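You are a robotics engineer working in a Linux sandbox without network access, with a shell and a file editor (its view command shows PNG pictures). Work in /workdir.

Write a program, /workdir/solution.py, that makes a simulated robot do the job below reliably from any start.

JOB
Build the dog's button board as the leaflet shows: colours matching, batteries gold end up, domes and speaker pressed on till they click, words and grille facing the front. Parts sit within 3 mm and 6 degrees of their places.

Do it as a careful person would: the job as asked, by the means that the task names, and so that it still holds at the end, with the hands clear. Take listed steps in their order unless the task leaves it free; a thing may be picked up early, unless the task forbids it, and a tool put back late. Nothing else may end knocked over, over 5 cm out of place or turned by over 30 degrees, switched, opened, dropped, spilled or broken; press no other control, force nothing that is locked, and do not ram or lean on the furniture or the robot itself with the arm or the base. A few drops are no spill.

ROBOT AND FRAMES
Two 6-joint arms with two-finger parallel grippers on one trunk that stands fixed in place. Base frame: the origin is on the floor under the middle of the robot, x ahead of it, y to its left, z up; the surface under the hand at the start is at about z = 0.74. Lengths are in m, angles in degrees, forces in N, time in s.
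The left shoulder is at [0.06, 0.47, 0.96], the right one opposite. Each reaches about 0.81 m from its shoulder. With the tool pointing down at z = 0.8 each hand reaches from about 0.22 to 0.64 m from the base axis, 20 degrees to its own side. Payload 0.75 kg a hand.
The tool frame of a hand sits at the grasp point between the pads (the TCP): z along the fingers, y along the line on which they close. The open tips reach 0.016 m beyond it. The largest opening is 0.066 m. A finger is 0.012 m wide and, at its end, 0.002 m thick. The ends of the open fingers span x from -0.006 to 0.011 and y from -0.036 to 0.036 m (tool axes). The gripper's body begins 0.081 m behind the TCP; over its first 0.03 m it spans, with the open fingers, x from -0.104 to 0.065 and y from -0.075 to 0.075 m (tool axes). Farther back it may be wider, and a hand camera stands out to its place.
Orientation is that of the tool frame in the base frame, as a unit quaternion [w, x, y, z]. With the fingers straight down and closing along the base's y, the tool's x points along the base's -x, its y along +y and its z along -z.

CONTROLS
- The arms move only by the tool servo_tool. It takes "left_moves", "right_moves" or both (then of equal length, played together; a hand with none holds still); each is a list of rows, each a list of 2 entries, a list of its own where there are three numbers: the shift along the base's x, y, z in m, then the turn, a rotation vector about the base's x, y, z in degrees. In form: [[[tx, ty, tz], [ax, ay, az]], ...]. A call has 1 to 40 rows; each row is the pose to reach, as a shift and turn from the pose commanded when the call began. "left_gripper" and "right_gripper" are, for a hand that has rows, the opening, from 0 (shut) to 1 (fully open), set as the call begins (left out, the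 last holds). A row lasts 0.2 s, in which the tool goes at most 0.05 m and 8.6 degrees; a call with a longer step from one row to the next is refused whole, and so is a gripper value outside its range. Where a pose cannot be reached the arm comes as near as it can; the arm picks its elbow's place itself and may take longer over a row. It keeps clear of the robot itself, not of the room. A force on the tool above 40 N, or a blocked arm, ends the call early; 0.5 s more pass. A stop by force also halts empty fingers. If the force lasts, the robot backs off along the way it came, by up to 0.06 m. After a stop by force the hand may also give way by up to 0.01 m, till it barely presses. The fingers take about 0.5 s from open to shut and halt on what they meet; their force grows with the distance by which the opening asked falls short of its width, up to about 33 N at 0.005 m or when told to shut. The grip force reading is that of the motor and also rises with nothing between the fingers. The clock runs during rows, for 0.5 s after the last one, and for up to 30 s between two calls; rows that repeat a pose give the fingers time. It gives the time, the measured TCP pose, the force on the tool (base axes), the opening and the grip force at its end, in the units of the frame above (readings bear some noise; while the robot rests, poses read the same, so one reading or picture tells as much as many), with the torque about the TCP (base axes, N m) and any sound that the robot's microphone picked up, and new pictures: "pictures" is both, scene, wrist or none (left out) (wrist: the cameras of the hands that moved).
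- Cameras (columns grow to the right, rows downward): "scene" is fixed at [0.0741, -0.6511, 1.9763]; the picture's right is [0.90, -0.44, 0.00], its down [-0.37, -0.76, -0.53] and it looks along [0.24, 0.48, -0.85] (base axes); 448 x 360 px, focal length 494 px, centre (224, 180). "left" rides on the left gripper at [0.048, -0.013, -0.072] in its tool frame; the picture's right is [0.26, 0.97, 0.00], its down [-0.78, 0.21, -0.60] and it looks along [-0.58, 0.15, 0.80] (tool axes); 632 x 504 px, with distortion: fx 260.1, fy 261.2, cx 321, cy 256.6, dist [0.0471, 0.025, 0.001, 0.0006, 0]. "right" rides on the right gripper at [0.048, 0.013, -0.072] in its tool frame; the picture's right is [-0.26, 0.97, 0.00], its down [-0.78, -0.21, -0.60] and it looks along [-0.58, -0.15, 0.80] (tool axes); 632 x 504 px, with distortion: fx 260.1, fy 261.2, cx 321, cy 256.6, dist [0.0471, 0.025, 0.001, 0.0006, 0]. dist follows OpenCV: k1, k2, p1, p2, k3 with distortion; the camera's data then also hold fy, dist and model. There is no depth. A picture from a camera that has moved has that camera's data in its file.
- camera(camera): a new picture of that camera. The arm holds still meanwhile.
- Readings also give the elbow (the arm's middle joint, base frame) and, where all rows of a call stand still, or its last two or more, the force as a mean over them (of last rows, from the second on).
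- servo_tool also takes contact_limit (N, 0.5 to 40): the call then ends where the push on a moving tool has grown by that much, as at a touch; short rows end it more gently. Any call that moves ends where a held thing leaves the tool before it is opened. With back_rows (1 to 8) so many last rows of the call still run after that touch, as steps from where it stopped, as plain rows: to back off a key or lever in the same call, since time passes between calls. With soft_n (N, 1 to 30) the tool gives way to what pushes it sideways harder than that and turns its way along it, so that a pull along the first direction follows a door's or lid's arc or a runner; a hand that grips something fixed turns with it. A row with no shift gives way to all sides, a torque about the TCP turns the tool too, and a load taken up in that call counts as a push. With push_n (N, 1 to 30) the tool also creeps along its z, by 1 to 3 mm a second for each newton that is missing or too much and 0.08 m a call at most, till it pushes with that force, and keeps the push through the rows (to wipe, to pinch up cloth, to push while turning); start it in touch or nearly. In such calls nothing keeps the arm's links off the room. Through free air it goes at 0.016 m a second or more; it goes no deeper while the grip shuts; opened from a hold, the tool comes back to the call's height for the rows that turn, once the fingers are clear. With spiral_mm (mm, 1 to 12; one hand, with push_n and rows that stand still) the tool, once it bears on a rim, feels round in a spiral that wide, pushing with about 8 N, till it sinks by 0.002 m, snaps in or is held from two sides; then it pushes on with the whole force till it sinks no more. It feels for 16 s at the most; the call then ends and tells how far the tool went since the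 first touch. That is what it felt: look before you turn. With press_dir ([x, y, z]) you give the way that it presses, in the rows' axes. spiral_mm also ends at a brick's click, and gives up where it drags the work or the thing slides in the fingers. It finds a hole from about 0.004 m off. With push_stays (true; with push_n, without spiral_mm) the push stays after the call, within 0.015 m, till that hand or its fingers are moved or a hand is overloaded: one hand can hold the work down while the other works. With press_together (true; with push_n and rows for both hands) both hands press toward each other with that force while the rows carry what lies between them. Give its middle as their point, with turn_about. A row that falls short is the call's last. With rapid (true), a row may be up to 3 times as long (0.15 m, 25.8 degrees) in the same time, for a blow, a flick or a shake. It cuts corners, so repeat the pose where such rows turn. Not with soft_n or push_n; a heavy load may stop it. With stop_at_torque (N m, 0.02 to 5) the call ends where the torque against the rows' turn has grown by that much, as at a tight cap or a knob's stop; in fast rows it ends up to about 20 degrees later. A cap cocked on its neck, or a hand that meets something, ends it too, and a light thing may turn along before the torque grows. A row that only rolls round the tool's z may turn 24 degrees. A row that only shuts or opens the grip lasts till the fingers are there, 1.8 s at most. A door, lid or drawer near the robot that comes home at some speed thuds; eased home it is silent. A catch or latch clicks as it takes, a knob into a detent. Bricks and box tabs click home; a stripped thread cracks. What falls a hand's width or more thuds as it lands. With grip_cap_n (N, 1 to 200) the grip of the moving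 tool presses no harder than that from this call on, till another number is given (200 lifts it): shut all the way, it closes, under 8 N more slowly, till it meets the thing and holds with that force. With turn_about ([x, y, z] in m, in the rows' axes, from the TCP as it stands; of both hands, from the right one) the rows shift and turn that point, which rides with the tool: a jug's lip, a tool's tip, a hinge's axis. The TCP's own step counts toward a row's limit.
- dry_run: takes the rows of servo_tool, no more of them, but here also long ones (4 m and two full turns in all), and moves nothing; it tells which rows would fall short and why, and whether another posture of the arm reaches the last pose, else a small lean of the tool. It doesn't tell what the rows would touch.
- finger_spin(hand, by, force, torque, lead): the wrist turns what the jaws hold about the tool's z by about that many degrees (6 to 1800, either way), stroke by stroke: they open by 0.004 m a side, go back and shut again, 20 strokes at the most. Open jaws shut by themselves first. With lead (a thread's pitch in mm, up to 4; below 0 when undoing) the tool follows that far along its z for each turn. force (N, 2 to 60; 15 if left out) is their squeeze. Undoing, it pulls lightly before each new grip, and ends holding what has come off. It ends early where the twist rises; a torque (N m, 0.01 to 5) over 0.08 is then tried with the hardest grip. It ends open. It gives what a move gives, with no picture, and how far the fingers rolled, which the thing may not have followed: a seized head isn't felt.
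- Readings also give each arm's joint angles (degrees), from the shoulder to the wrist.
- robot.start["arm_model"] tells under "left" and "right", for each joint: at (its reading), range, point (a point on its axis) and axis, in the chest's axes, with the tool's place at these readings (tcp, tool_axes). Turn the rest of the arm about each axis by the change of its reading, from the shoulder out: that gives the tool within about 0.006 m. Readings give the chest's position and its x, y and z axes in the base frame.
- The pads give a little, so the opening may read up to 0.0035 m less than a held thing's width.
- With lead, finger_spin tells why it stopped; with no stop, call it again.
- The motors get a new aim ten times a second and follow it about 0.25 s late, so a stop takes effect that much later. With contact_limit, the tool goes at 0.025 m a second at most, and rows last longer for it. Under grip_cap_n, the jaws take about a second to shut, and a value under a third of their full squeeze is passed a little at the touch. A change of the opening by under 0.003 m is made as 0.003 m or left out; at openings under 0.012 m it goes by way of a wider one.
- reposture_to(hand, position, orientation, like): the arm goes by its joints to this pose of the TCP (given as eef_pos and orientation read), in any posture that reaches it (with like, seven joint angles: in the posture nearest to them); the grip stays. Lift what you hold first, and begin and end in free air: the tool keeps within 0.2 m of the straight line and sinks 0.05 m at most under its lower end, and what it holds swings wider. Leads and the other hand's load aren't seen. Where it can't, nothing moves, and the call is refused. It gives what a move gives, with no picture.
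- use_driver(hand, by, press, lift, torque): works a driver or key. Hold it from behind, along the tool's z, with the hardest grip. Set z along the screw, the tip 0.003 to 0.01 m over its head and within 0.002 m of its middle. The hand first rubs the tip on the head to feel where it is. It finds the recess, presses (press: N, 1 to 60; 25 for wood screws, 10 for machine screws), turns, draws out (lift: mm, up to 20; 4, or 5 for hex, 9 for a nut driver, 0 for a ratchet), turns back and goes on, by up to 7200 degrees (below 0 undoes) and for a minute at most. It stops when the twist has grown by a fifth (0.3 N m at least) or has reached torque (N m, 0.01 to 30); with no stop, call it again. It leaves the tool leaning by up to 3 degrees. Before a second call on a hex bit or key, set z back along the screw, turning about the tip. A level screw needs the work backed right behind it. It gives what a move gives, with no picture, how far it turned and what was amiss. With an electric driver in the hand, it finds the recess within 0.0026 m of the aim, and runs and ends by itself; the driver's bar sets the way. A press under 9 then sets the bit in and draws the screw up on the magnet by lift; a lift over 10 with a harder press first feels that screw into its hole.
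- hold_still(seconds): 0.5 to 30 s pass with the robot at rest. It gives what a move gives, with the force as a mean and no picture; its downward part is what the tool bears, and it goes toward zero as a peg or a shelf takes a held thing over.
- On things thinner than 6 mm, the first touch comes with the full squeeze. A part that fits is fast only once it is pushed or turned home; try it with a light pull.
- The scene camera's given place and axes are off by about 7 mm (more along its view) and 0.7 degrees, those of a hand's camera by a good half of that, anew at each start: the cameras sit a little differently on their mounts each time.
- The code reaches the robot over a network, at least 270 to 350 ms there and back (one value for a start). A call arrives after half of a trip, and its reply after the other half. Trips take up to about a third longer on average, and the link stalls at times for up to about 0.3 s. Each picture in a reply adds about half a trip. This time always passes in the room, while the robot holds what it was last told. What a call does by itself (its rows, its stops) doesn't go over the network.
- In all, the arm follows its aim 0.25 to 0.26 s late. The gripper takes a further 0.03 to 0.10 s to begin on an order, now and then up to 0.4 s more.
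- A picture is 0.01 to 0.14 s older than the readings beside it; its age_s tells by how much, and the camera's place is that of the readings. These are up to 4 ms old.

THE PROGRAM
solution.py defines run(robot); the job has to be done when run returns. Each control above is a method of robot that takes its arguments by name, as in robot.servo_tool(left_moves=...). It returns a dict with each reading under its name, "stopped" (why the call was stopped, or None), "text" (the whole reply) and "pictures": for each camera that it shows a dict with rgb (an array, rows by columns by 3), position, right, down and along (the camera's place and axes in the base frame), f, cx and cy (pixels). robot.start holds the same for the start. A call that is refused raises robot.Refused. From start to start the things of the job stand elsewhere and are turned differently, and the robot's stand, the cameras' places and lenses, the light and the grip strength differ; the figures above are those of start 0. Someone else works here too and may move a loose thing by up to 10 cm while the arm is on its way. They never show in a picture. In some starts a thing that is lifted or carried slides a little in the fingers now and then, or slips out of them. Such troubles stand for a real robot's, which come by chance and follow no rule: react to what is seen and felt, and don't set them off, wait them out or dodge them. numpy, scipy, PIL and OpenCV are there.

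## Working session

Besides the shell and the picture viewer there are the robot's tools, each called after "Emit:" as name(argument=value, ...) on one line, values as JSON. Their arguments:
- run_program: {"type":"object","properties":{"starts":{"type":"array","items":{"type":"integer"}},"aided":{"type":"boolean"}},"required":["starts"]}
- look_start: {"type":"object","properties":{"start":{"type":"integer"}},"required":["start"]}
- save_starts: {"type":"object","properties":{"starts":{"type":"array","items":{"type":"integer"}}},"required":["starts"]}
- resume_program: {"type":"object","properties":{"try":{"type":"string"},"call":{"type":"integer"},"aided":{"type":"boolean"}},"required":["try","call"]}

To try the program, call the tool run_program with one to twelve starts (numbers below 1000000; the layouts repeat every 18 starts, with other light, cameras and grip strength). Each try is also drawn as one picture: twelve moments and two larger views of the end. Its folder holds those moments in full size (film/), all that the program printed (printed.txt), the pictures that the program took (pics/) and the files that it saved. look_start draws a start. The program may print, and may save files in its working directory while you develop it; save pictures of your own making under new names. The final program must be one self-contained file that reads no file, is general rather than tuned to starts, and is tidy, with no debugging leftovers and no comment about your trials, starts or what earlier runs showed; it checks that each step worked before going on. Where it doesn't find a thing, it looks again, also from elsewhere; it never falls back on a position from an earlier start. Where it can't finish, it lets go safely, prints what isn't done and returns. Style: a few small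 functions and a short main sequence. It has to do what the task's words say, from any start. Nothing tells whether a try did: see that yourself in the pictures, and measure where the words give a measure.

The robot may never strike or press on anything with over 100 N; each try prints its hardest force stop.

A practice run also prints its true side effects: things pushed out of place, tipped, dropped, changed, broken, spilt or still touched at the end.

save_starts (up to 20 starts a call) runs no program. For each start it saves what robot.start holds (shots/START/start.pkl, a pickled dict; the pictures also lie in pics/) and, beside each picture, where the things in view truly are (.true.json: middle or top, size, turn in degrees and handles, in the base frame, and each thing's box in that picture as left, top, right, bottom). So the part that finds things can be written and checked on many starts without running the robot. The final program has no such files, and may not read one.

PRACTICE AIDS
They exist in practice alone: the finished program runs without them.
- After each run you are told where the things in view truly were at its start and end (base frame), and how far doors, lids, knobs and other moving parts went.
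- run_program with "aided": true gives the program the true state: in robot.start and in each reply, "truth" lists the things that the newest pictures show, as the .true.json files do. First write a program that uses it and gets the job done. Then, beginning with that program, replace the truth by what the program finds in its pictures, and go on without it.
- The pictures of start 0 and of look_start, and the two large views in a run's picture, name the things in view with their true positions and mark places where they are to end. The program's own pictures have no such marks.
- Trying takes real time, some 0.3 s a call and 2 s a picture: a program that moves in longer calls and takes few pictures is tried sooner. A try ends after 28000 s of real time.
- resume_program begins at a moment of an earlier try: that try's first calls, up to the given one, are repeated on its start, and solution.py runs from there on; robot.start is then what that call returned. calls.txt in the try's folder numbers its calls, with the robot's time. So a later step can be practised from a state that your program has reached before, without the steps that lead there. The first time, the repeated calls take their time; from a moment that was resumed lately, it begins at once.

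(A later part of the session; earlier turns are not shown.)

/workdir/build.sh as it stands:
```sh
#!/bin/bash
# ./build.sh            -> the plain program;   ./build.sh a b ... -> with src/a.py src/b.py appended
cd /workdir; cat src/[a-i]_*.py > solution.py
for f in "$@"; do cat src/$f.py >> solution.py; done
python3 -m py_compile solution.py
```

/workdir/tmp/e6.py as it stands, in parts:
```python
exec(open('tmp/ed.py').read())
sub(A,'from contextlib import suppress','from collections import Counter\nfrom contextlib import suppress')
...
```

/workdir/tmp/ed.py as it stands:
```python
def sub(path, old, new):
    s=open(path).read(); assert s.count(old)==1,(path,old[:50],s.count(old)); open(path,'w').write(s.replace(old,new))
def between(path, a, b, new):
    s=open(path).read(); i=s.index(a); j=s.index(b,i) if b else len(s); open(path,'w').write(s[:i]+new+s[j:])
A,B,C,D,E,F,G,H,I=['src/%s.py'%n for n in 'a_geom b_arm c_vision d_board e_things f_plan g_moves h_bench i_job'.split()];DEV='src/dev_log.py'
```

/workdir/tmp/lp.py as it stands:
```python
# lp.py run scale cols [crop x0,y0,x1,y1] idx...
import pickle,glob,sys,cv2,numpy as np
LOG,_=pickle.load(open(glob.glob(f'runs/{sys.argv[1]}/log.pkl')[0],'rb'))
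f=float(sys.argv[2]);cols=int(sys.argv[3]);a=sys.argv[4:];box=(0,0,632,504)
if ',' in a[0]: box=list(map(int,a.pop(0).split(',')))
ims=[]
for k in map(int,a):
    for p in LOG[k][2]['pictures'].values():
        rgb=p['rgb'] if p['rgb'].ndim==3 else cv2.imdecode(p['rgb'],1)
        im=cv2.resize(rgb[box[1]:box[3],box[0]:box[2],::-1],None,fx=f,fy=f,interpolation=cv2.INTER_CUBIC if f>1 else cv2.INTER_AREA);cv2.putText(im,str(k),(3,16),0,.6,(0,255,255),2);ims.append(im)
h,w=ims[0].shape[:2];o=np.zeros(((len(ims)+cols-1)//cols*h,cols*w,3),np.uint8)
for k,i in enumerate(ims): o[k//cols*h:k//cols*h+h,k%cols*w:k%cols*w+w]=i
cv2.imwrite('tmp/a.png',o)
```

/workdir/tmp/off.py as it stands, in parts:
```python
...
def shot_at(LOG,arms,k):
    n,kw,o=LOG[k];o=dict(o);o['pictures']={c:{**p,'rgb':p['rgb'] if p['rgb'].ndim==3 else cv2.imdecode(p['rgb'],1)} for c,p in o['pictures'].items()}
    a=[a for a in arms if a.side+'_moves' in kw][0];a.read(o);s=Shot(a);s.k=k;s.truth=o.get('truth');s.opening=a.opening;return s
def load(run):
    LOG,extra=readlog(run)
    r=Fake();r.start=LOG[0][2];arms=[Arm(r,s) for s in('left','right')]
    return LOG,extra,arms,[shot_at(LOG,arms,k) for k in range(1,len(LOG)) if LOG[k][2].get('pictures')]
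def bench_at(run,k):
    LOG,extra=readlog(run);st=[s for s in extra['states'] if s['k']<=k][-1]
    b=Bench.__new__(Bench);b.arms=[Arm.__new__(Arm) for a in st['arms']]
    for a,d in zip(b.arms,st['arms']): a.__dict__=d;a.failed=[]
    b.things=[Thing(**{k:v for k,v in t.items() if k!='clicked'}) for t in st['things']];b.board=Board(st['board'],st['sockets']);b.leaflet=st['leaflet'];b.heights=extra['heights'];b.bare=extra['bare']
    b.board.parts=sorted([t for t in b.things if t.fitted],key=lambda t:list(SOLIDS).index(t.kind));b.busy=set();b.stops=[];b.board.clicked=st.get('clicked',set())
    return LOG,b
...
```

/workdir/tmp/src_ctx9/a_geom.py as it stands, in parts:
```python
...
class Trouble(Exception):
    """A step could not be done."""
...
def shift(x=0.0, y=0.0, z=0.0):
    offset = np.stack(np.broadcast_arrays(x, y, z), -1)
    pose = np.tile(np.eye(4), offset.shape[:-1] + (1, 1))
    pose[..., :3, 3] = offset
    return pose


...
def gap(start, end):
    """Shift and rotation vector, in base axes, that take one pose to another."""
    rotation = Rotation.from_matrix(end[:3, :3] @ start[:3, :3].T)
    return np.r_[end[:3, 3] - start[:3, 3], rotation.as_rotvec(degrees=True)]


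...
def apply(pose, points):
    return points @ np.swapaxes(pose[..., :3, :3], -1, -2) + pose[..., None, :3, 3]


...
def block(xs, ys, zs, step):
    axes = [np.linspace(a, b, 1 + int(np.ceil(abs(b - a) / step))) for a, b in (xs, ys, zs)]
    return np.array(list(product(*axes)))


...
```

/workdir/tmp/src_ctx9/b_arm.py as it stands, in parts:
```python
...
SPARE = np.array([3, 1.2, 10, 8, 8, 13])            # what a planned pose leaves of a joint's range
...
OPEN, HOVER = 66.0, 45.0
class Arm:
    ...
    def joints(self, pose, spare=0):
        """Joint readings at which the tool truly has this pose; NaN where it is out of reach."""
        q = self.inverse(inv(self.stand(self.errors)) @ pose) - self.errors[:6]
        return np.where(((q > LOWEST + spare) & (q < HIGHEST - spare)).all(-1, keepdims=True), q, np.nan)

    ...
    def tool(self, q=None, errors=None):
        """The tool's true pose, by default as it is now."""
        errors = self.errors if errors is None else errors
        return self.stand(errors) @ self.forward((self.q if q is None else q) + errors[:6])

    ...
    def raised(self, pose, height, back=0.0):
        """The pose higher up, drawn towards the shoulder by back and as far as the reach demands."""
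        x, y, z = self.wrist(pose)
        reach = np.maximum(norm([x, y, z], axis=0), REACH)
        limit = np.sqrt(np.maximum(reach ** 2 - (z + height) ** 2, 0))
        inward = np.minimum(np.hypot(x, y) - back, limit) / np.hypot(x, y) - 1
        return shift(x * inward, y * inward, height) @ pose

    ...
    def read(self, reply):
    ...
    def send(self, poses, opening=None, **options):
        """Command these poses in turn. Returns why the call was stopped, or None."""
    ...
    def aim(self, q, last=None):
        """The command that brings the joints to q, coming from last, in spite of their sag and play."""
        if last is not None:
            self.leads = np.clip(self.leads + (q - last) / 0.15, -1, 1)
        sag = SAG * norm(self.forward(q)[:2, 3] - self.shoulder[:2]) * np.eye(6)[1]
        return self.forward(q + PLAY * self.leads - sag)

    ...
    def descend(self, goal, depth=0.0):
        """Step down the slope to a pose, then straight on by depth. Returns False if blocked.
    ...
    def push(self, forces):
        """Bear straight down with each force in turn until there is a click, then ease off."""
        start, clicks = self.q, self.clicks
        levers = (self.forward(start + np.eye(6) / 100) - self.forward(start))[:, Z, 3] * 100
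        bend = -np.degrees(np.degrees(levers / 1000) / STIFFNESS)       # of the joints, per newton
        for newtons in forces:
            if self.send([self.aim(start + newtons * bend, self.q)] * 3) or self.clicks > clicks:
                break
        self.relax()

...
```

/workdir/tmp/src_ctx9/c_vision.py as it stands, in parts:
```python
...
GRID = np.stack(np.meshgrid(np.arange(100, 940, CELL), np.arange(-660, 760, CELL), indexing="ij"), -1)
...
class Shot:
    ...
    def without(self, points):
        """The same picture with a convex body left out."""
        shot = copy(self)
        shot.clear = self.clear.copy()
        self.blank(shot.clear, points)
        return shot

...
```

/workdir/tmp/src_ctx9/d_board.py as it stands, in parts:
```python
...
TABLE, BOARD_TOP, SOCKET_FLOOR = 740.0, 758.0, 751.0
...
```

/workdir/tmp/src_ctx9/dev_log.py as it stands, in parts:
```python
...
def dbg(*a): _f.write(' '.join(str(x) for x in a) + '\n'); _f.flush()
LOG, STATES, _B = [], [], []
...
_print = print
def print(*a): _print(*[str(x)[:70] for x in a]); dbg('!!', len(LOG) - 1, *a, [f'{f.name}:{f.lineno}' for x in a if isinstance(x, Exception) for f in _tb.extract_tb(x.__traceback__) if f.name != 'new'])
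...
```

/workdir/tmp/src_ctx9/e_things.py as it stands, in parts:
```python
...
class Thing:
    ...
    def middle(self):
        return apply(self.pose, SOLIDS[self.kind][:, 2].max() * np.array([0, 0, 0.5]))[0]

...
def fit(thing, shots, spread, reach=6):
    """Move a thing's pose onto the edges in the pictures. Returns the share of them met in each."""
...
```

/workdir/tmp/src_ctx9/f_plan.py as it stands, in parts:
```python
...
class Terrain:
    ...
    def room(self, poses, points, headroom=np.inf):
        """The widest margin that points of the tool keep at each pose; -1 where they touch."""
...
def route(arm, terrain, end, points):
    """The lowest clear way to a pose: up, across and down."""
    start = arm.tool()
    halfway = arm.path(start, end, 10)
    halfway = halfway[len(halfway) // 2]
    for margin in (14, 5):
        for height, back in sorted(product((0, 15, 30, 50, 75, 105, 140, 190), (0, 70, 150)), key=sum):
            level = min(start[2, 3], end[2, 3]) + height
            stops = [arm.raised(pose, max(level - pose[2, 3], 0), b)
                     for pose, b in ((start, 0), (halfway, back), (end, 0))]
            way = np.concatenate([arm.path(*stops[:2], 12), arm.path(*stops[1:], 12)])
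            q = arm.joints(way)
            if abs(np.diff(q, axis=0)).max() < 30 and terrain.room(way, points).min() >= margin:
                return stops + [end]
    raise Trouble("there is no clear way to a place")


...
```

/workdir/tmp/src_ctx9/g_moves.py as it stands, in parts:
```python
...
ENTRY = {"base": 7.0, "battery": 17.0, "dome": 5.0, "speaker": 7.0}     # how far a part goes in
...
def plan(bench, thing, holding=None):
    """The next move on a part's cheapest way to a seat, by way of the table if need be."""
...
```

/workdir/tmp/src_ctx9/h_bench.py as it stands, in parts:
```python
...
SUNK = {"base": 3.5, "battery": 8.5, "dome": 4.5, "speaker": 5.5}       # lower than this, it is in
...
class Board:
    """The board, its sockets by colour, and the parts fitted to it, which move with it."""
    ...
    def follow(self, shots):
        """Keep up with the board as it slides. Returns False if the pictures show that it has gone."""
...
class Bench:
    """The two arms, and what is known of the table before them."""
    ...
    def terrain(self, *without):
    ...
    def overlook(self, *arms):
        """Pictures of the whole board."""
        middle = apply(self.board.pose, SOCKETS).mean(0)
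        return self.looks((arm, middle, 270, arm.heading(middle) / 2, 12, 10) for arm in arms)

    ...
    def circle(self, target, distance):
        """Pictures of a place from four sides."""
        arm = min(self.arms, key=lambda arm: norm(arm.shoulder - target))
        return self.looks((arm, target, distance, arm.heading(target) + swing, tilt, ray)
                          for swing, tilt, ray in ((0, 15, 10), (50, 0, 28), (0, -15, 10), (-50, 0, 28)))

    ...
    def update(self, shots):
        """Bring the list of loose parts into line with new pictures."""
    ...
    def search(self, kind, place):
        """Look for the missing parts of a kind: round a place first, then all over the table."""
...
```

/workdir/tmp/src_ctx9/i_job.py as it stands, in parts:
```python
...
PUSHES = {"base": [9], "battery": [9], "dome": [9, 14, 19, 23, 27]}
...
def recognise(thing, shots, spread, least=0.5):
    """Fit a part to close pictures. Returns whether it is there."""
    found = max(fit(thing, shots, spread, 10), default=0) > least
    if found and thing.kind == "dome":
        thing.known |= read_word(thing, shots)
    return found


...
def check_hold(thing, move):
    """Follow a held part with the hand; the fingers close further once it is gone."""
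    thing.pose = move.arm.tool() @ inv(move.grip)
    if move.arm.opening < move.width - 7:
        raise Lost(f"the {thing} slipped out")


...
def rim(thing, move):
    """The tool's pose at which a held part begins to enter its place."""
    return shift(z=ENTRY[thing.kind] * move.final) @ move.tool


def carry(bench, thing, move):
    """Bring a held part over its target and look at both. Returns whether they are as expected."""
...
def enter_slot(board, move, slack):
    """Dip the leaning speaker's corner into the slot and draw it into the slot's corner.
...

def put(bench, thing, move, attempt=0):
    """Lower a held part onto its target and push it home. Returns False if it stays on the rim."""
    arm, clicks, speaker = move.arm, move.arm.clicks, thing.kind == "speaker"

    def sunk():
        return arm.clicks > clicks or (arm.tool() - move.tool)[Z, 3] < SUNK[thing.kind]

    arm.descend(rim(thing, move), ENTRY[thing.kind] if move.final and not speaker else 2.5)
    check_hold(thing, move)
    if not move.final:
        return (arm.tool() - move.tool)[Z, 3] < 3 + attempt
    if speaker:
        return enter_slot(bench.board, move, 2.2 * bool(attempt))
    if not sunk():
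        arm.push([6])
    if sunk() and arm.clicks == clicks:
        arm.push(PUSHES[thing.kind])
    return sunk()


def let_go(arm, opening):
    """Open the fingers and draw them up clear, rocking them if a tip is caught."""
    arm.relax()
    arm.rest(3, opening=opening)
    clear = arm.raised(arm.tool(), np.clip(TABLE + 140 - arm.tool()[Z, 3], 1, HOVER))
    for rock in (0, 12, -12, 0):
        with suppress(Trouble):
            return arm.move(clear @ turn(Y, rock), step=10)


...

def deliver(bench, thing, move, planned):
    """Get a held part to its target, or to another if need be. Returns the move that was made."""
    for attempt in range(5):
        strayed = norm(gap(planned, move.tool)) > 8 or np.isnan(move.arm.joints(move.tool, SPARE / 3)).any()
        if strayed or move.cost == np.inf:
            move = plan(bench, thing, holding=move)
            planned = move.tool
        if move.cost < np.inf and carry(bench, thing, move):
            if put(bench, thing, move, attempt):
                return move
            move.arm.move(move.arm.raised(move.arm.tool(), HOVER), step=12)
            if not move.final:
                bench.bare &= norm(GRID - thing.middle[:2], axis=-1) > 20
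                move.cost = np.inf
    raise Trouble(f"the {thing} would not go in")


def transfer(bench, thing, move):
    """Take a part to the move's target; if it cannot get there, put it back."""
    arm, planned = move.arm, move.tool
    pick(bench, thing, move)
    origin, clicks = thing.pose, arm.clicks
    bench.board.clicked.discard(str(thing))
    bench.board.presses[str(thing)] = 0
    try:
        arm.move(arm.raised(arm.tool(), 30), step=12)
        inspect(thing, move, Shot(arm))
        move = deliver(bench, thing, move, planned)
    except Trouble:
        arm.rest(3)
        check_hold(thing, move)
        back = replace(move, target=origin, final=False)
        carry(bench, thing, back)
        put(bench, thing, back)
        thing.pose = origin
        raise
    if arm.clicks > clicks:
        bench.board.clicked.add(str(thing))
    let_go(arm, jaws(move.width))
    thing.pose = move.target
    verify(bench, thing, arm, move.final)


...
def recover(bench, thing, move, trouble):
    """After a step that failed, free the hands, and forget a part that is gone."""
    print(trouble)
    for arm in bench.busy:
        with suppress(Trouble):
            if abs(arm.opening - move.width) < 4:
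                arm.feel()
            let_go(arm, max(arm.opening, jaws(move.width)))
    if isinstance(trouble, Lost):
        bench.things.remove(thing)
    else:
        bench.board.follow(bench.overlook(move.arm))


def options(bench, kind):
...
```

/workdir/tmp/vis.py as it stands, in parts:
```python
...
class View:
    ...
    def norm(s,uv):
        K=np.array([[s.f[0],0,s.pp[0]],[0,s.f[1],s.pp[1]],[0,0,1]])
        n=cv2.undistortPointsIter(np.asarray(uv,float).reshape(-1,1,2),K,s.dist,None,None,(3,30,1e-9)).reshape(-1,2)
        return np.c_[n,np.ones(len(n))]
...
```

View /workdir/tmp/a.png

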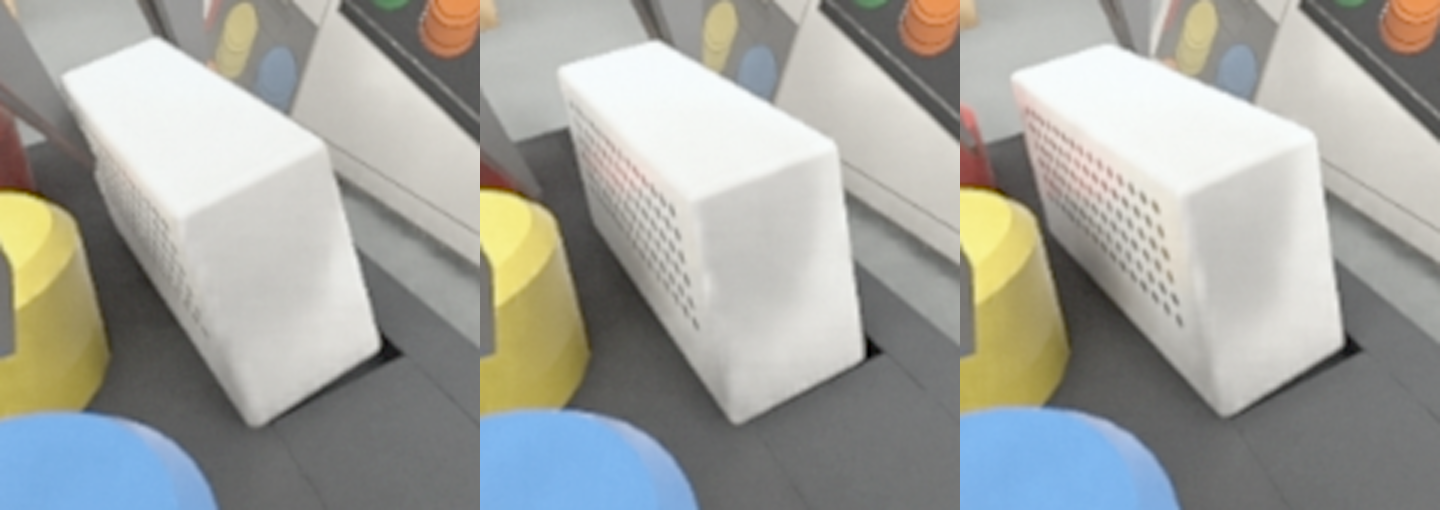

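```bash
cd /workdir && for d in runs/02[5-9]_*; do echo "== $d"; awk '/^## .* white speaker out/{p=($0~/FINAL/); if(p) print} /^## .* white speaker high/{p=0} p&&/slide|push|PUT|RIM|measure/{print} p&&/descend/{l=$0} p&&/slide/&&l{print l;l=""}' $d/dbg.txt | sed 's/descend \([0-9]*\) \(\w*\) J3 \([0-9.]*\).*\(\[[^]]*\]\) rot.*Fz/descend \4 Fz/; s/  */ /g; s/white speaker//; s/ true.*//' | grep -v slide | cut -c1-110 | tr '\n' '|' | sed 's/push [0-9]* //g; s/measure [0-9]* //g; s/ open [0-9.]*//g; s/cpu [0-9]*//g; s/## [0-9]*  out/\n/g' | cut -c1-330; echo; done | grep -v '^$' | sed 's/went \(\[[^]]*\]\) \[[^]]*\] Fz\([^F]*\)F [^|]*/went \1/; s/([0-9,-]*) az[0-9-]* t[0-9-]* J3 [0-9]* ->//' | cut -c1-260
```

```text
== runs/025_start13
 left  (583,90) az-88 t27 J3 49 FINAL 3.4 lean 9.0 | descend [-0.4 -0.2 -2.6] Fz 1.7| [6] went [-0.3 0.7 -0.9]| RIM 926  {} [-0. -2.4 2.1] [-0.3 0.3 0.6]| descend [ 0.5 -0. -3.7] Fz 2.4| [6] went [-0.4 0.7 -1.5] [ 0.2 -0.2 0.1] Fz [9.0, 3.9] F [10.2 0. 9.
== runs/025_start15
== runs/025_start16
== runs/025_start4
 left  (622,148) az-87 t33 J3 50 FINAL 3.7 lean 9.0 | descend [-0.3 0.3 -1.9] Fz 0.8| [6] went [-1.3 1.1 -3.2]| PUT 943  {} [-4.7 2. 0.1] [-1.1 1.7 0.7]|  True [-0.8 -0.6 2.9 0.8 -0.6 0.6] high |
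== runs/026_start15
 left  (540,116) az-93 t17 J3 63 FINAL 3.0 lean 9.0 | descend [ 0.5 0.2 -2.5] Fz 2.1| [6] went [-0.2 0.1 -0.1]| RIM 874  {} [ 0.3 -3.1 1.8] [-0.5 -0.5 -0.2]| descend [ 0. -0.5 -2.7] Fz 1.6| [6] went [-0.2 0.3 -0.2] [-0.1 0.1 0.3] Fz [8.9, 4.2] F [ 1.6
== runs/026_start16
 left  (585,98) az90 t-37 J3 55 FINAL 5.6 lean 9.0 |
 left  (586,97) az-90 t47 J3 58 FINAL 5.8 lean 9.0 | descend [ 0.1 0.1 -1.5] Fz 2.0| [6] went [-0.8 0.1 -0.6]| RIM 883  {} [-1.7 -3.5 3.6] [-0.4 1.1 0.7]| descend [-1.2 -0.3 -4.3] Fz 2.4| [6] went [-0.6 0.4 -2. ] [ 0.3 -0.2 0.1] Fz [8.3, 7.2] F [ 5.5 -0.8
== runs/026_start3
 left  (474,110) az-89 t7 J3 75 FINAL 2.9 lean 9.0 | descend [-0.5 0.6 -3.7] Fz 1.5| [6] went [-0.1 0.3 -0.5]| RIM 915  {} [ 0.2 -3. 1.5] [-0.2 -0.5 0.6]| descend [-0.7 -0.7 -3.4] Fz 1.4| [6] went [-0. 0.1 -0.3] [ 0. -0.1 0.3] Fz [11.8, 6.9] F [ 8.8 0.
== runs/026_start5
 left  (496,138) az-90 t-3 J3 68 FINAL 2.7 lean 9.0 | descend [-0.3 0.3 -2.5] Fz 1.3| [6] went [-0.2 0.2 -0.3]| PUT 911  {} [ 0. -3.5 1.3] [-0.1 -0.9 0.1]|  True [-0.1 -1.1 -0.1 -0.2 0.5 -0.5] high |
== runs/027_start11
 right  (535,-38) az91 t23 J3 50 FINAL 3.4 lean 9.0 | descend [-0.2 -0.3 -1.7] Fz 1.5| [6] went [-0.3 -0.1 -0. ]| RIM 784  {} [-5.3 -1. 4. ] [ 1.2 2.2 -0.1]| descend [ 0.4 0.5 -2.1] Fz 1.9| [6] went [-0.1 -0. -0.2] [ 0.1 -0. -0.2] Fz [10.5, 3.6] F [ 6.
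== runs/027_start14
 left  (528,91) az-89 t17 J3 63 FINAL 2.7 lean 9.0 | descend [-0.1 0.4 -4.2] Fz 1.2| [6] went [-0.4 1.1 -1.3]| PUT 819  {} [-0. -1.9 -0.9] [-0.3 -0.5 -0. ]|  True [ 2.2 -0.5 -0.6 0.1 -2.2 -0.5] high |
== runs/027_start17
 left  (494,72) az-90 t17 J3 69 FINAL 3.6 lean 9.0 | descend [-0.8 0.1 -3. ] Fz 1.5| [6] went [-0.6 0.5 -0.8]| PUT 783  {} [ 0. -2.6 2.2] [-0.2 -0.1 0.5]|  True [-0.7 0.2 0.5 0.3 0.6 0.3] high |
== runs/027_start6
 left  (596,169) az-90 t13 J3 51 FINAL 3.0 lean 9.0 | descend [-1.3 -0.3 -4.5] Fz 1.0| [6] went [ 0.2 0.1 -0.7]| PUT 928  {} [-3.6 2.2 1.1] [-1.3 1.7 0. ]|  True [ 1.2 0.8 2.4 1.9 -3.1 1.5] high |
== runs/027_start8
 left  (579,167) az-89 t7 J3 54 FINAL 2.8 lean 9.0 | descend [-0.3 0.9 -3.2] Fz 2.0| [6] went [-0.3 0.3 -1.5]| PUT 871  {} [-0.2 -2.5 -0.8] [ 0.2 -0.7 -0.2]|  True [ 0.8 -0.6 0.5 1.2 -0.8 -0. ] high |
== runs/027_start9
 left  (622,148) az-86 t33 J3 48 FINAL 3.7 lean 9.0 | descend [-1.1 0.1 -3.9] Fz 1.0| [6] went [-0.4 0.4 -4.2]| PUT 960  {} [-5.2 1.2 -0.9] [-1.1 1.2 0.3]|  True [-0.8 -0.1 1.1 0.6 0.5 0.5] high |
== runs/028_start18
 right  (575,-66) az-92 t-33 J3 51 FINAL 3.8 lean 9.0 | descend [-0.2 0. -2.1] Fz 1.0| [6] went [-0.1 -0.1 -2.2]| PUT 857  (0,) [-4. -1.7 1.9] [ 1.1 1.7 -0.4]|  True [ 0.7 0.4 0.3 0.1 -0.7 -0.4] high |
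== runs/028_start19
 left  (574,148) az-90 t7 J3 51 FINAL 2.7 lean 9.0 | descend [-0.4 0.2 -4.2] Fz 2.1| [6] went [ 0.1 0.1 -0.3]| PUT 906  (0,) [-0.1 -3.9 0.4] [ 0.1 -0.3 0.1]|  True [-0.1 -0.3 -0.2 -0.1 0.7 0.3] high |
== runs/028_start20
== runs/028_start21
 left  (476,96) az-89 t7 J3 72 FINAL 2.9 lean 9.0 | descend [-0.3 -0.4 -4.2] Fz 2.6| [6] went [-0.6 0.1 -1.5]| PUT 871  (0,) [-0.4 -1.3 -0.4] [ 0. -0.5 0.2]|  True [-0. -0.2 0.1 -0.3 0.6 -0.2] high |
== runs/028_start22
 left  (621,147) az-86 t33 J3 50 FINAL 3.7 lean 9.0 | descend [ 0.6 -0.7 -3.6] Fz 5.8| [6] went [-0.8 -0.2 -1.1]| PUT 924  (0,) [-3.4 -0.3 1.8] [-1.4 1.1 -0.4]|  True [-0.4 -0.1 3.2 1.1 -1. 0.6] high |
== runs/028_start23
 left  (496,138) az-90 t3 J3 73 FINAL 2.5 lean 9.0 | descend [-0.3 0. -1.8] Fz 3.2| [6] went [-0. -0.1 -1.8]| PUT 848  (0,) [-3.9 0.7 1.8] [ 1.5 -0.4 0. ]|  True [-0.2 -0.8 0.1 -0.5 0.9 -0.4] high |
== runs/028_start25
== runs/028_start28
 left  (578,77) az-90 t37 J3 53 FINAL 4.2 lean 9.0 | descend [ 1.2 -0. -1.9] Fz 3.4| [6] went [-0.3 0.5 -0.7]| PUT 886  (0,) [ 1.3 -1.6 0.1] [-0.7 0.7 1.7]|  True [-0.1 0.4 1.6 0.8 -0.5 0.5] high |
== runs/028_start30
 left  (589,166) az-90 t7 J3 48 FINAL 3.0 lean 9.0 | descend [-0.8 0.4 -2.3] Fz 2.0| [6] went [-0.1 0.3 -0.2]| PUT 934  (0,) [-0.2 -2.6 2. ] [-0.3 -0.2 0.4]|  True [ 0.7 -0.7 0.5 1. -1.3 0.9] high |
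== runs/028_start31
 left  (584,82) az92 t-37 J3 53 FINAL 4.8 lean 9.0 | descend [-0.1 -0.2 -2.9] Fz 1.5| [6] went [-0.5 1. -1.2]| PUT 935  (0,) [ 0.3 -1.3 1.5] [-0.4 0.2 0.8]|  True [ 0.9 0.1 0.5 0.3 -1. 0.2] high |
== runs/028_start33
== runs/028_start34
 left  (585,94) az-91 t47 J3 56 FINAL 5.3 lean 9.0 | descend [-0.3 -0.2 -1.5] Fz 1.7| [6] went [-1.1 1. -2. ]| PUT 874  (0,) [-1.7 -3. 3. ] [-0.6 0.7 0.3]|  True [ 2.5 -1.4 3.5 -1. -3. 4.1] high |
== runs/029_start20
 left  (566,95) az90 t-47 J3 65 FINAL 4.1 lean 9.0 | descend [-1. -0.2 -3.2] Fz 1.4| [6, 9] went [-1.9 1.7 -2.6]| PUT 908  (0,) [-1.2 -1.9 1.2] [-0.4 0.5 1. ]|  True [ 0.6 0.4 0.9 0.6 -1.3 -0.1] high|
== runs/029_start25
== runs/029_start33
 left  (540,115) az-93 t17 J3 63 FINAL 3.0 lean 9.0 | descend [-0.5 -0.3 -2.4] Fz 0.9| [6, 9] went [-0.4 0.2 -0.1]| PUT 895  (0,) [-0.9 -2.4 2.2] [-0.6 0.2 0.5]|  True [-0.6 0.3 0.7 1.1 0.5 0.5] high |
== runs/029_start34
 left  (584,99) az90 t-37 J3 55 FINAL 5.5 lean 9.0 | descend [ 0.2 -0.1 -2.3] Fz 0.8| [6, 9] went [-3.5 -0. -2.9]| PUT 872  (0,) [-2.8 -3.8 0.8] [-0.4 0.8 0.4]|  True [ 0.1 0.1 -1.6 0.4 0.2 -1.1] high |
== runs/029_start43
 left  (592,140) az-90 t17 J3 49 FINAL 2.8 lean 9.0 | descend [ 0.6 -0.3 -3. ] Fz 1.7| [6, 9] went [-0.2 0.2 0.1]| PUT 869  (0,) [ 0.6 -3.3 2. ] [-0.6 -0.2 -0. ]|  True [-0.8 -0.5 0.4 0.2 1.7 -0.6] high |
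== runs/029_start52
 left  (585,97) az-90 t47 J3 58 FINAL 5.3 lean 9.0 | descend [-0.3 -0.5 -3.1] Fz 1.2| [6, 9] went [-0.4 0.1 -0.2]| PUT 888  (0,) [-0.3 -3.1 1.2] [-0.2 -0.6 0.3]|  True [-1. 0.3 1.3 0.4 0.5 0.2] high |
```

```bash
cd /workdir && cat > tmp/z2.py <<'E'
exec(open('tmp/off.py').read())
import re
for d in sorted(glob.glob('runs/02[6-9]_*')):
    run=d[5:];L=open(d+'/dbg.txt').read().split('\n')
    if not glob.glob(d+'/log.pkl'): continue
    for i,l in enumerate(L):
        m=re.match(r'\s+(PUT|RIM) (\d+) white speaker.*?\[(.*?)\]',l)
        if not m: continue
        j=i
        while not re.match(r'\s+fit \d+ (board|white)',L[j]): j-=1
        if 'board' not in L[j]: continue
        k=int(L[j].split()[1]);LOG,b=bench_at(run,k);s=shot_at(LOG,b.arms,k)
        sp=[t for t in b.things if t.kind=='speaker'][0]
        s2=s.without(apply(s.arm.tool(),block((-70,70),(-16,16),(-15,55),20)))
        p0=b.board.pose;sh=fit(b.board,[s2],(3,3,4,0,0,1.5),12);g=gap(p0,b.board.pose)
        b.board.pose=p0;sh2=fit(b.board,[s2],(3,3,4,1,1,1.5),12);g2=gap(p0@shift(78,0,11),b.board.pose@shift(78,0,11))
        print(run,k,m[1],m[3],'| board',np.round(sh*100),g[:3],'| tilt',np.round(sh2*100),g2)
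        break
E
python3 tmp/z2.py
```

```text
026_start15 862 RIM  0.3 -3.1  1.8 | board [] [0. 0. 0.] | tilt [] [0. 0. 0. 0. 0. 0.]
026_start16 871 RIM -1.7 -3.5  3.6 | board [80.] [-1.2 -0.9  0. ] | tilt [83.] [-1.  -0.9  0.7 -0.4 -0.5  0.1]
026_start3 903 RIM  0.2 -3.   1.5 | board [] [0. 0. 0.] | tilt [] [0. 0. 0. 0. 0. 0.]
026_start5 899 PUT  0.  -3.5  1.3 | board [] [0. 0. 0.] | tilt [] [0. 0. 0. 0. 0. 0.]
027_start11 773 RIM -5.3 -1.   4.  | board [] [0. 0. 0.] | tilt [] [0. 0. 0. 0. 0. 0.]
027_start14 807 PUT -0.  -1.9 -0.9 | board [] [0. 0. 0.] | tilt [] [0. 0. 0. 0. 0. 0.]
027_start17 771 PUT  0.  -2.6  2.2 | board [] [0. 0. 0.] | tilt [] [0. 0. 0. 0. 0. 0.]
027_start6 916 PUT -3.6  2.2  1.1 | board [] [0. 0. 0.] | tilt [] [0. 0. 0. 0. 0. 0.]
027_start8 859 PUT -0.2 -2.5 -0.8 | board [] [0. 0. 0.] | tilt [] [0. 0. 0. 0. 0. 0.]
027_start9 948 PUT -5.2  1.2 -0.9 | board [] [0. 0. 0.] | tilt [] [0. 0. 0. 0. 0. 0.]
028_start18 845 PUT -4.  -1.7  1.9 | board [97.] [ 0.6 -0.4  0.7] | tilt [98.] [ 0.6 -0.9  1.  -0.5 -0.1 -0.2]
028_start19 894 PUT -0.1 -3.9  0.4 | board [] [0. 0. 0.] | tilt [] [0. 0. 0. 0. 0. 0.]
028_start21 859 PUT -0.4 -1.3 -0.4 | board [] [0. 0. 0.] | tilt [] [0. 0. 0. 0. 0. 0.]
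028_start22 910 PUT -3.4 -0.3  1.8 | board [88.] [-1.3  0.5  2.4] | tilt [90.] [-1.7 -0.6  1.7 -0.4  0.1 -0.2]
028_start23 835 PUT -3.9  0.7  1.8 | board [] [0. 0. 0.] | tilt [] [0. 0. 0. 0. 0. 0.]
028_start28 874 PUT  1.3 -1.6  0.1 | board [] [0. 0. 0.] | tilt [] [0. 0. 0. 0. 0. 0.]
028_start30 921 PUT -0.2 -2.6  2.  | board [] [0. 0. 0.] | tilt [] [0. 0. 0. 0. 0. 0.]
028_start31 922 PUT  0.3 -1.3  1.5 | board [74.] [-1.  -1.4  0.5] | tilt [84.] [ 0.9  0.1  4.5  0.7 -1.2  0.5]
028_start34 863 PUT -1.7 -3.   3.  | board [75.] [ 0.1 -1.8  0. ] | tilt [80.] [ 0.5 -1.2  0.9 -0.8 -0.6  0. ]
029_start20 895 PUT -1.2 -1.9  1.2 | board [85.] [-1.6 -0.7  0.1] | tilt [93.] [-1.9 -1.3 -2.1 -1.3 -0.2  0.4]
029_start33 882 PUT -0.9 -2.4  2.2 | board [] [0. 0. 0.] | tilt [] [0. 0. 0. 0. 0. 0.]
029_start34 859 PUT -2.8 -3.8  0.8 | board [92.] [-0.8 -0.6 -0.9] | tilt [90.] [-0.5 -0.9 -0.4  0.5  0.  -0.3]
029_start43 856 PUT  0.6 -3.3  2.  | board [] [0. 0. 0.] | tilt [] [0. 0. 0. 0. 0. 0.]
029_start52 875 PUT -0.3 -3.1  1.2 | board [88.] [0.3 0.3 0.3] | tilt [88.] [ 0.3  0.1  0.3  0.1 -0.  -0.3]
```

```bash
cd /workdir && for d in runs/02[6-9]_*; do grep -B1 "measure.*white speaker" $d/dbg.txt | grep "fit .* white" | sed 's/.*speaker \(\[[^]]*\]\).*/\1/' | tr -d '.' | tr '\n' ' '; echo ${d#runs/}; done | grep '\['; python3 - <<'E'
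import re,glob,collections
import numpy as np
R=collections.defaultdict(list)
for f in glob.glob('/workdir/runs/02[7-9]_*/dbg.txt'):
    L=open(f).read().split('\n')
    for i,l in enumerate(L):
        m=re.match(r'\s+measure (\d+) \w+ (\w+) (True|False)',l)
        if m:
            j=i-1
            while 'fit' not in L[j]: j-=1
            s=[float(x) for x in re.search(r'\[(.*?)\]',L[j])[1].split()]
            if m[3]=='True': R[m[2]].append((np.mean(s),min(s),f[14:25],m[1],s))
for k,v in R.items(): print(k,len(v),[(x[2],x[3],x[4]) for x in sorted(v)[:6]])
E
```

```text
[58 72] [95 25 73 78] [97 95] [64] [94 87 54 76] 026_start15
[63 98] [ 91 100] [100] 026_start16
[ 95 100] [100  94] [81 90] 026_start3
[ 96 100] [100 100] [100] 026_start5
[100 100] [ 85 100] [98 98] 027_start11
[79 61] [100  94] [81 74] 027_start14
[77 95] [97 98] [ 98 100] 027_start17
[66 54] [100 100] [100] 027_start6
[89 35] [97 79] [89] 027_start8
[81 97] [ 94 100] [100] 027_start9
[100  97] [89 69] [100 100] 028_start18
[ 95 100] [98 97] [98] 028_start19
[ 96 100] [100 100] [100  98] 028_start21
[78 97] [ 87 100] [100] 028_start22
[ 84 100] [ 95 100] [100] 028_start23
[74 97] [96 98] [100 100] 028_start28
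[83 92] [96 98] [100] 028_start30
[100  94] [ 91 100] [100] 028_start31
[25 79] [49 87] [47 84] [64 66 26] [66 74] [84] 028_start34
[98 79] [89 95] [80] 029_start20
[89] [93] [] [92 30 92 82] 029_start33
[18 84] [39  0] [0 0 0 0] 029_start34
[ 88 100] [ 94 100] [100] 029_start43
[79 98] [ 86 100] [100] 029_start52
base 339 [('027_start6/', '147', [66.0, 71.0]), ('028_start20', '126', [85.0, 64.0]), ('027_start17', '274', [78.0, 73.0]), ('028_start19', '281', [73.0, 78.0]), ('028_start33', '281', [88.0, 65.0]), ('028_start30', '330', [82.0, 72.0])]
battery 277 [('028_start30', '575', [74.0, 58.0]), ('029_start25', '344', [52.0, 81.0]), ('029_start43', '545', [75.0, 58.0]), ('027_start17', '508', [76.0, 58.0]), ('027_start11', '519', [79.0, 56.0]), ('029_start33', '527', [74.0, 61.0])]
dome 373 [('027_start9/', '890', [88.0, 59.0]), ('028_start22', '586', [100.0, 53.0]), ('028_start30', '970', [88.0, 74.0]), ('027_start6/', '965', [75.0, 93.0]), ('029_start20', '945', [69.0, 100.0]), ('028_start22', '657', [100.0, 72.0])]
speaker 61 [('029_start34', '879', [18.0, 84.0]), ('028_start34', '881', [25.0, 79.0]), ('028_start34', '933', [64.0, 66.0, 26.0]), ('027_start6/', '935', [66.0, 54.0]), ('027_start8/', '878', [89.0, 35.0]), ('028_start34', '925', [47.0, 84.0])]
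```

```bash
cd /workdir && python3 - <<'E'
exec(open('tmp/ed.py').read())
sub(I,'''    found = max(fit(thing, shots, spread, 10), default=0) > least
''','''    shares = fit(thing, shots, spread, 10)
    found = len(shares) > 0 and (np.median if thing.kind == "speaker" else max)(shares) > least
''')
between(I,'def put(bench','def let_go','''def put(bench, thing, move, attempt=0):
    """Lower a held part onto its target and push it home. Returns False if it stays too high."""
    arm, clicks, speaker = move.arm, move.arm.clicks, thing.kind == "speaker"

    def sunk():
        return arm.clicks > clicks or (arm.tool() - move.tool)[Z, 3] < SUNK[thing.kind]

    arm.descend(rim(thing, move), (4.5 if speaker else ENTRY[thing.kind]) if move.final else 2.5)
    check_hold(thing, move)
    if not move.final:
        return (arm.tool() - move.tool)[Z, 3] < 3.5
    if speaker:
        return enter_slot(bench.board, move, 2.2 * bool(attempt))
    if not sunk():
        arm.push([6])
    if sunk() and arm.clicks == clicks:
        arm.push(PUSHES[thing.kind])
    return sunk()


''')
between(I,'def deliver(','def transfer','''def deliver(bench, thing, move, planned):
    """Get a held part to its target, or to another if need be. Returns the move that was made."""
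    for attempt in range(5):
        if norm(gap(planned, move.tool)) > 8 or np.isnan(move.arm.joints(move.tool, SPARE / 3)).any():
            move = plan(bench, thing, holding=move)
            planned = move.tool
        if move.cost == np.inf:
            raise Trouble(f"the {thing} can't be brought on in this grip")
        if not carry(bench, thing, move):
            continue
        if put(bench, thing, move, attempt):
            return move
        move.arm.move(move.arm.raised(move.arm.tool(), HOVER), step=12)
        if not move.final:
            bench.bare &= norm(GRID - thing.middle[:2], axis=-1) > 20
            raise Trouble(f"something is in the way of setting the {thing} down")
    raise Trouble(f"the {thing} would not go in")


''')
sub(I,'''    else:
        bench.board.follow(bench.overlook(move.arm))
''','''    elif move.final:
        bench.board.follow(bench.overlook(move.arm))
    else:
        bench.update(bench.circle(move.target[:3, 3], 240))
''')
sub(F,'''    """The lowest clear way to a pose: up, across and down."""''','''    """The lowest clear way to a pose: up, across above any part that may have been moved, and down."""''')
sub(F,'''            q = arm.joints(way)
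            if abs(np.diff(q, axis=0)).max() < 30 and terrain.room(way, points).min() >= margin:
''','''            smooth = abs(np.diff(arm.joints(way), axis=0)).max() < 30
            above = apply(way, points)[..., Z].min() > TABLE + 36 + margin
            if smooth and above and terrain.room(way, points).min() >= margin:
''')
sub(B,'''        """Bear straight down with each force in turn until there is a click, then ease off."""
        start, clicks = self.q, self.clicks
''','''        """Bear straight down with each force in turn until something clicks or gives way, then ease off."""
        start, clicks, floor = self.q, self.clicks, self.tool()[Z, 3] - 7
''')
sub(B,'''            if self.send([self.aim(start + newtons * bend, self.q)] * 3) or self.clicks > clicks:
                break
''','''            stopped = self.send([self.aim(start + newtons * bend, self.q)] * 3)
            if stopped or self.clicks > clicks or self.tool()[Z, 3] < floor:
                break
''')
E
grep -h "push [0-9]* \[8, 14\|push [0-9]* \[9, 14" runs/02[6-9]_*/dbg.txt | sed 's/.*went \[\([^]]*\)\].*/\1/' | awk '{print $3}' | sort -n | head -8 | tr '\n' ' '
```

```text
-19.2 -9.3 -4.9 -4.3 -3.3 -3.1 -2.6 -2.4 
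```

```bash
cd /workdir && cat > src/x8.py <<'E'
def _run(robot):
    L,_=_pickle.load(open('/workdir/runs/029_start34/log.pkl','rb'))
    b=Bench.__new__(Bench);b.arms=[];b.things=[];b.board=Board(np.eye(4),{});b.leaflet=None;b.busy=set();b.heights=None;_B.append(b)
    o=robot.servo_tool(**L[874][1],pictures='both');_print(np.array(o['left_eef_pos'])*1000,o['left_force'],o['left_opening'],o.get('heard'))
    kw=dict(L[875][1]);rows=kw['left_moves'];_print(np.array(rows)[:,0]*1000)
    last=np.zeros((2,3))
    for r in rows:
        r=np.array(r);o=robot.servo_tool(left_moves=[(r-last).tolist()],pictures='wrist');last=r
        _print(np.array(o['left_eef_pos'])*1000,o['left_force'],o['left_opening'],o.get('heard'))
E
./build.sh dev_log x8
```

```text
(no output)
```

Emit:
resume_program(try="029_start34", call=873, aided=true)

```text
start 34: the program ran to its end; ended at 1394 s after 6 calls; force stops 0; side effects: none; picture: runs/031_start34/film.png
truly, at the start (base frame, m): button board middle [0.52, 0.047, 0.749], turned -92.0 degrees; red button base middle [0.598, 0.227, 0.75], turned -90.0 degrees; short battery middle [0.39, 0.259, 0.753], turned -21.0 degrees; yellow button base middle [0.463, 0.306, 0.75], turned 21.0 degrees; short battery middle [0.356, 0.322, 0.753], turned -174.0 degrees; blue button base middle [0.607, 0.336, 0.75], turned -34.0 degrees; short battery middle [0.327, 0.114, 0.753], turned 142.0 degrees; green button base middle [0.513, 0.227, 0.75], turned -90.0 degrees; short battery middle [0.335, -0.105, 0.753], turned -45.0 degrees; orange button base middle [0.403, 0.422, 0.75], turned -68.0 degrees; short battery middle [0.41, 0.201, 0.753], turned -9.0 degrees; purple button base middle [0.758, 0.353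, 0.75], turned 80.0 degrees; short battery middle [0.364, -0.291, 0.753], turned 33.0 degrees; red dome middle [0.432, -0.246, 0.751], turned -68.0 degrees; yellow dome middle [0.611, -0.258, 0.751], turned -113.0 degrees; blue dome middle [0.427, -0.134, 0.751], turned -102.0 degrees
truly, at the end (base frame, m): button board middle [0.513, 0.053, 0.749], turned -91.0 degrees; red button base middle [0.531, 0.132, 0.761], turned -102.0 degrees; yellow button base middle [0.53, 0.053, 0.761], turned 2.0 degrees; blue button base middle [0.529, -0.025, 0.761], turned -94.0 degrees; green button base middle [0.453, 0.132, 0.761], turned -102.0 degrees; orange button base middle [0.452, 0.054, 0.761], turned 172.0 degrees; purple button base middle [0.451, -0.024, 0.761], turned 72.0 degrees; red dome middle [0.531, 0.132, 0.778], turned -90.0 degrees; yellow dome middle [0.53, 0.053, 0.778], turned -91.0 degrees; blue dome middle [0.529, -0.025, 0.778], turned -91.0 degrees; green dome middle [0.453, 0.132, 0.778], turned -92.0 degrees; orange dome middle [0.452, 0.054, 0.778], turned -91.0 degrees; purple dome middle [0.451, -0.024, 0.778], turned -89.0 degrees; little speaker middle [0.628, 0.051, 0.768], turned -90.0 degrees; button board leaflet middle [0.742, 0.04, 0.873], turned -90.0 degrees; battery stand middle [0.36, 0.04, 0.745], turned -90.0 degrees
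[576.   88.5 789.5] [0.9, -0.5, 1.0] 0.0421 None
[[ 0.9 -0.2 21.6]
 [ 0.8 -0.2 31. ]
 [ 1.3 -0.5 41.4]
 [ 1.9 -0.8 51.9]
 [ 1.6 -0.6 61. ]]
[572.9  89.9 790.7] [4.8, -2.8, -3.8] 0.0421 None
[572.9  90.2 799.9] [4.5, -3.4, -4.5] 0.0421 None
[572.5  89.9 807.9] [0.0, -0.2, -3.6] 0.0421 None
[574.7  90.  819. ] [0.2, -0.4, -3.6] 0.0421 None
[574.2  89.9 827.6] [0.2, -0.1, -3.8] 0.0421 None
fitted [0, 0, 0, 0] calls 7
```

```bash
cd /workdir && python3 tmp/lp.py 031_start34 0.7 3 1 2 3 4 6
```

```text
Traceback (most recent call last):
  File "/workdir/tmp/lp.py", line 12, in <module>
    for k,i in enumerate(ims): o[k//cols*h:k//cols*h+h,k%cols*w:k%cols*w+w]=i
                               ~^^^^^^^^^^^^^^^^^^^^^^^^^^^^^^^^^^^^^^^^^^^
ValueError: could not broadcast input array from shape (353,442,3) into shape (252,314,3)
```

View /workdir/tmp/a.png

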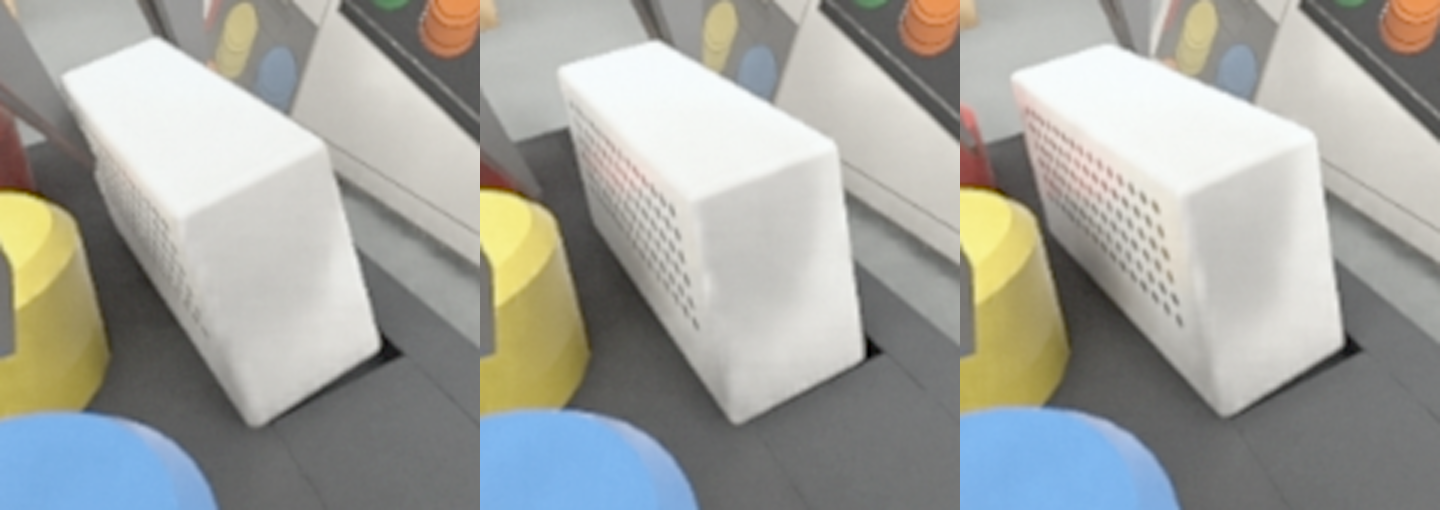

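```bash
cd /workdir && sed -i "s/for p in LOG\[k\]\[2\]\['pictures'\].values():/for p in [v for c,v in LOG[k][2]['pictures'].items() if c!='scene']:/" tmp/lp.py && python3 tmp/lp.py 031_start34 0.7 3 1 2 3 4 5 6
```

```text
(no output)
```

View /workdir/tmp/a.png

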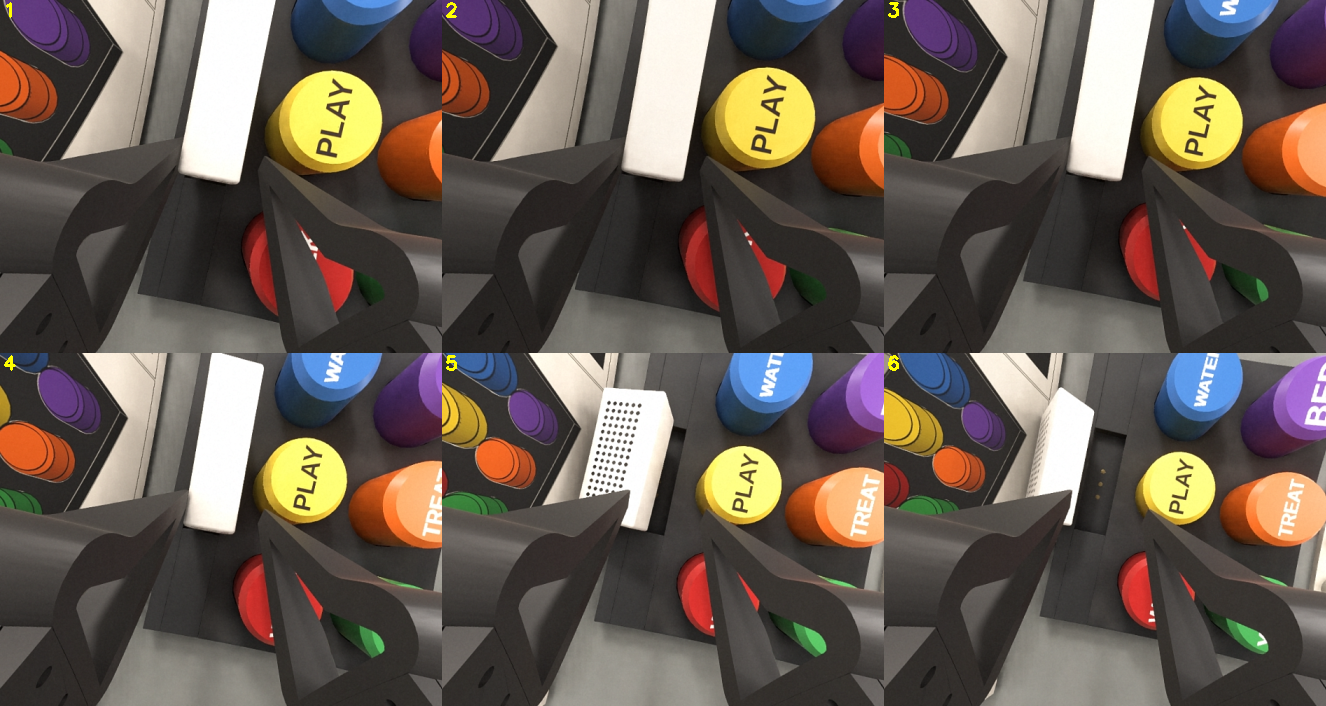

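```bash
cd /workdir && ./build.sh dev_log x7
```

```text
(no output)
```

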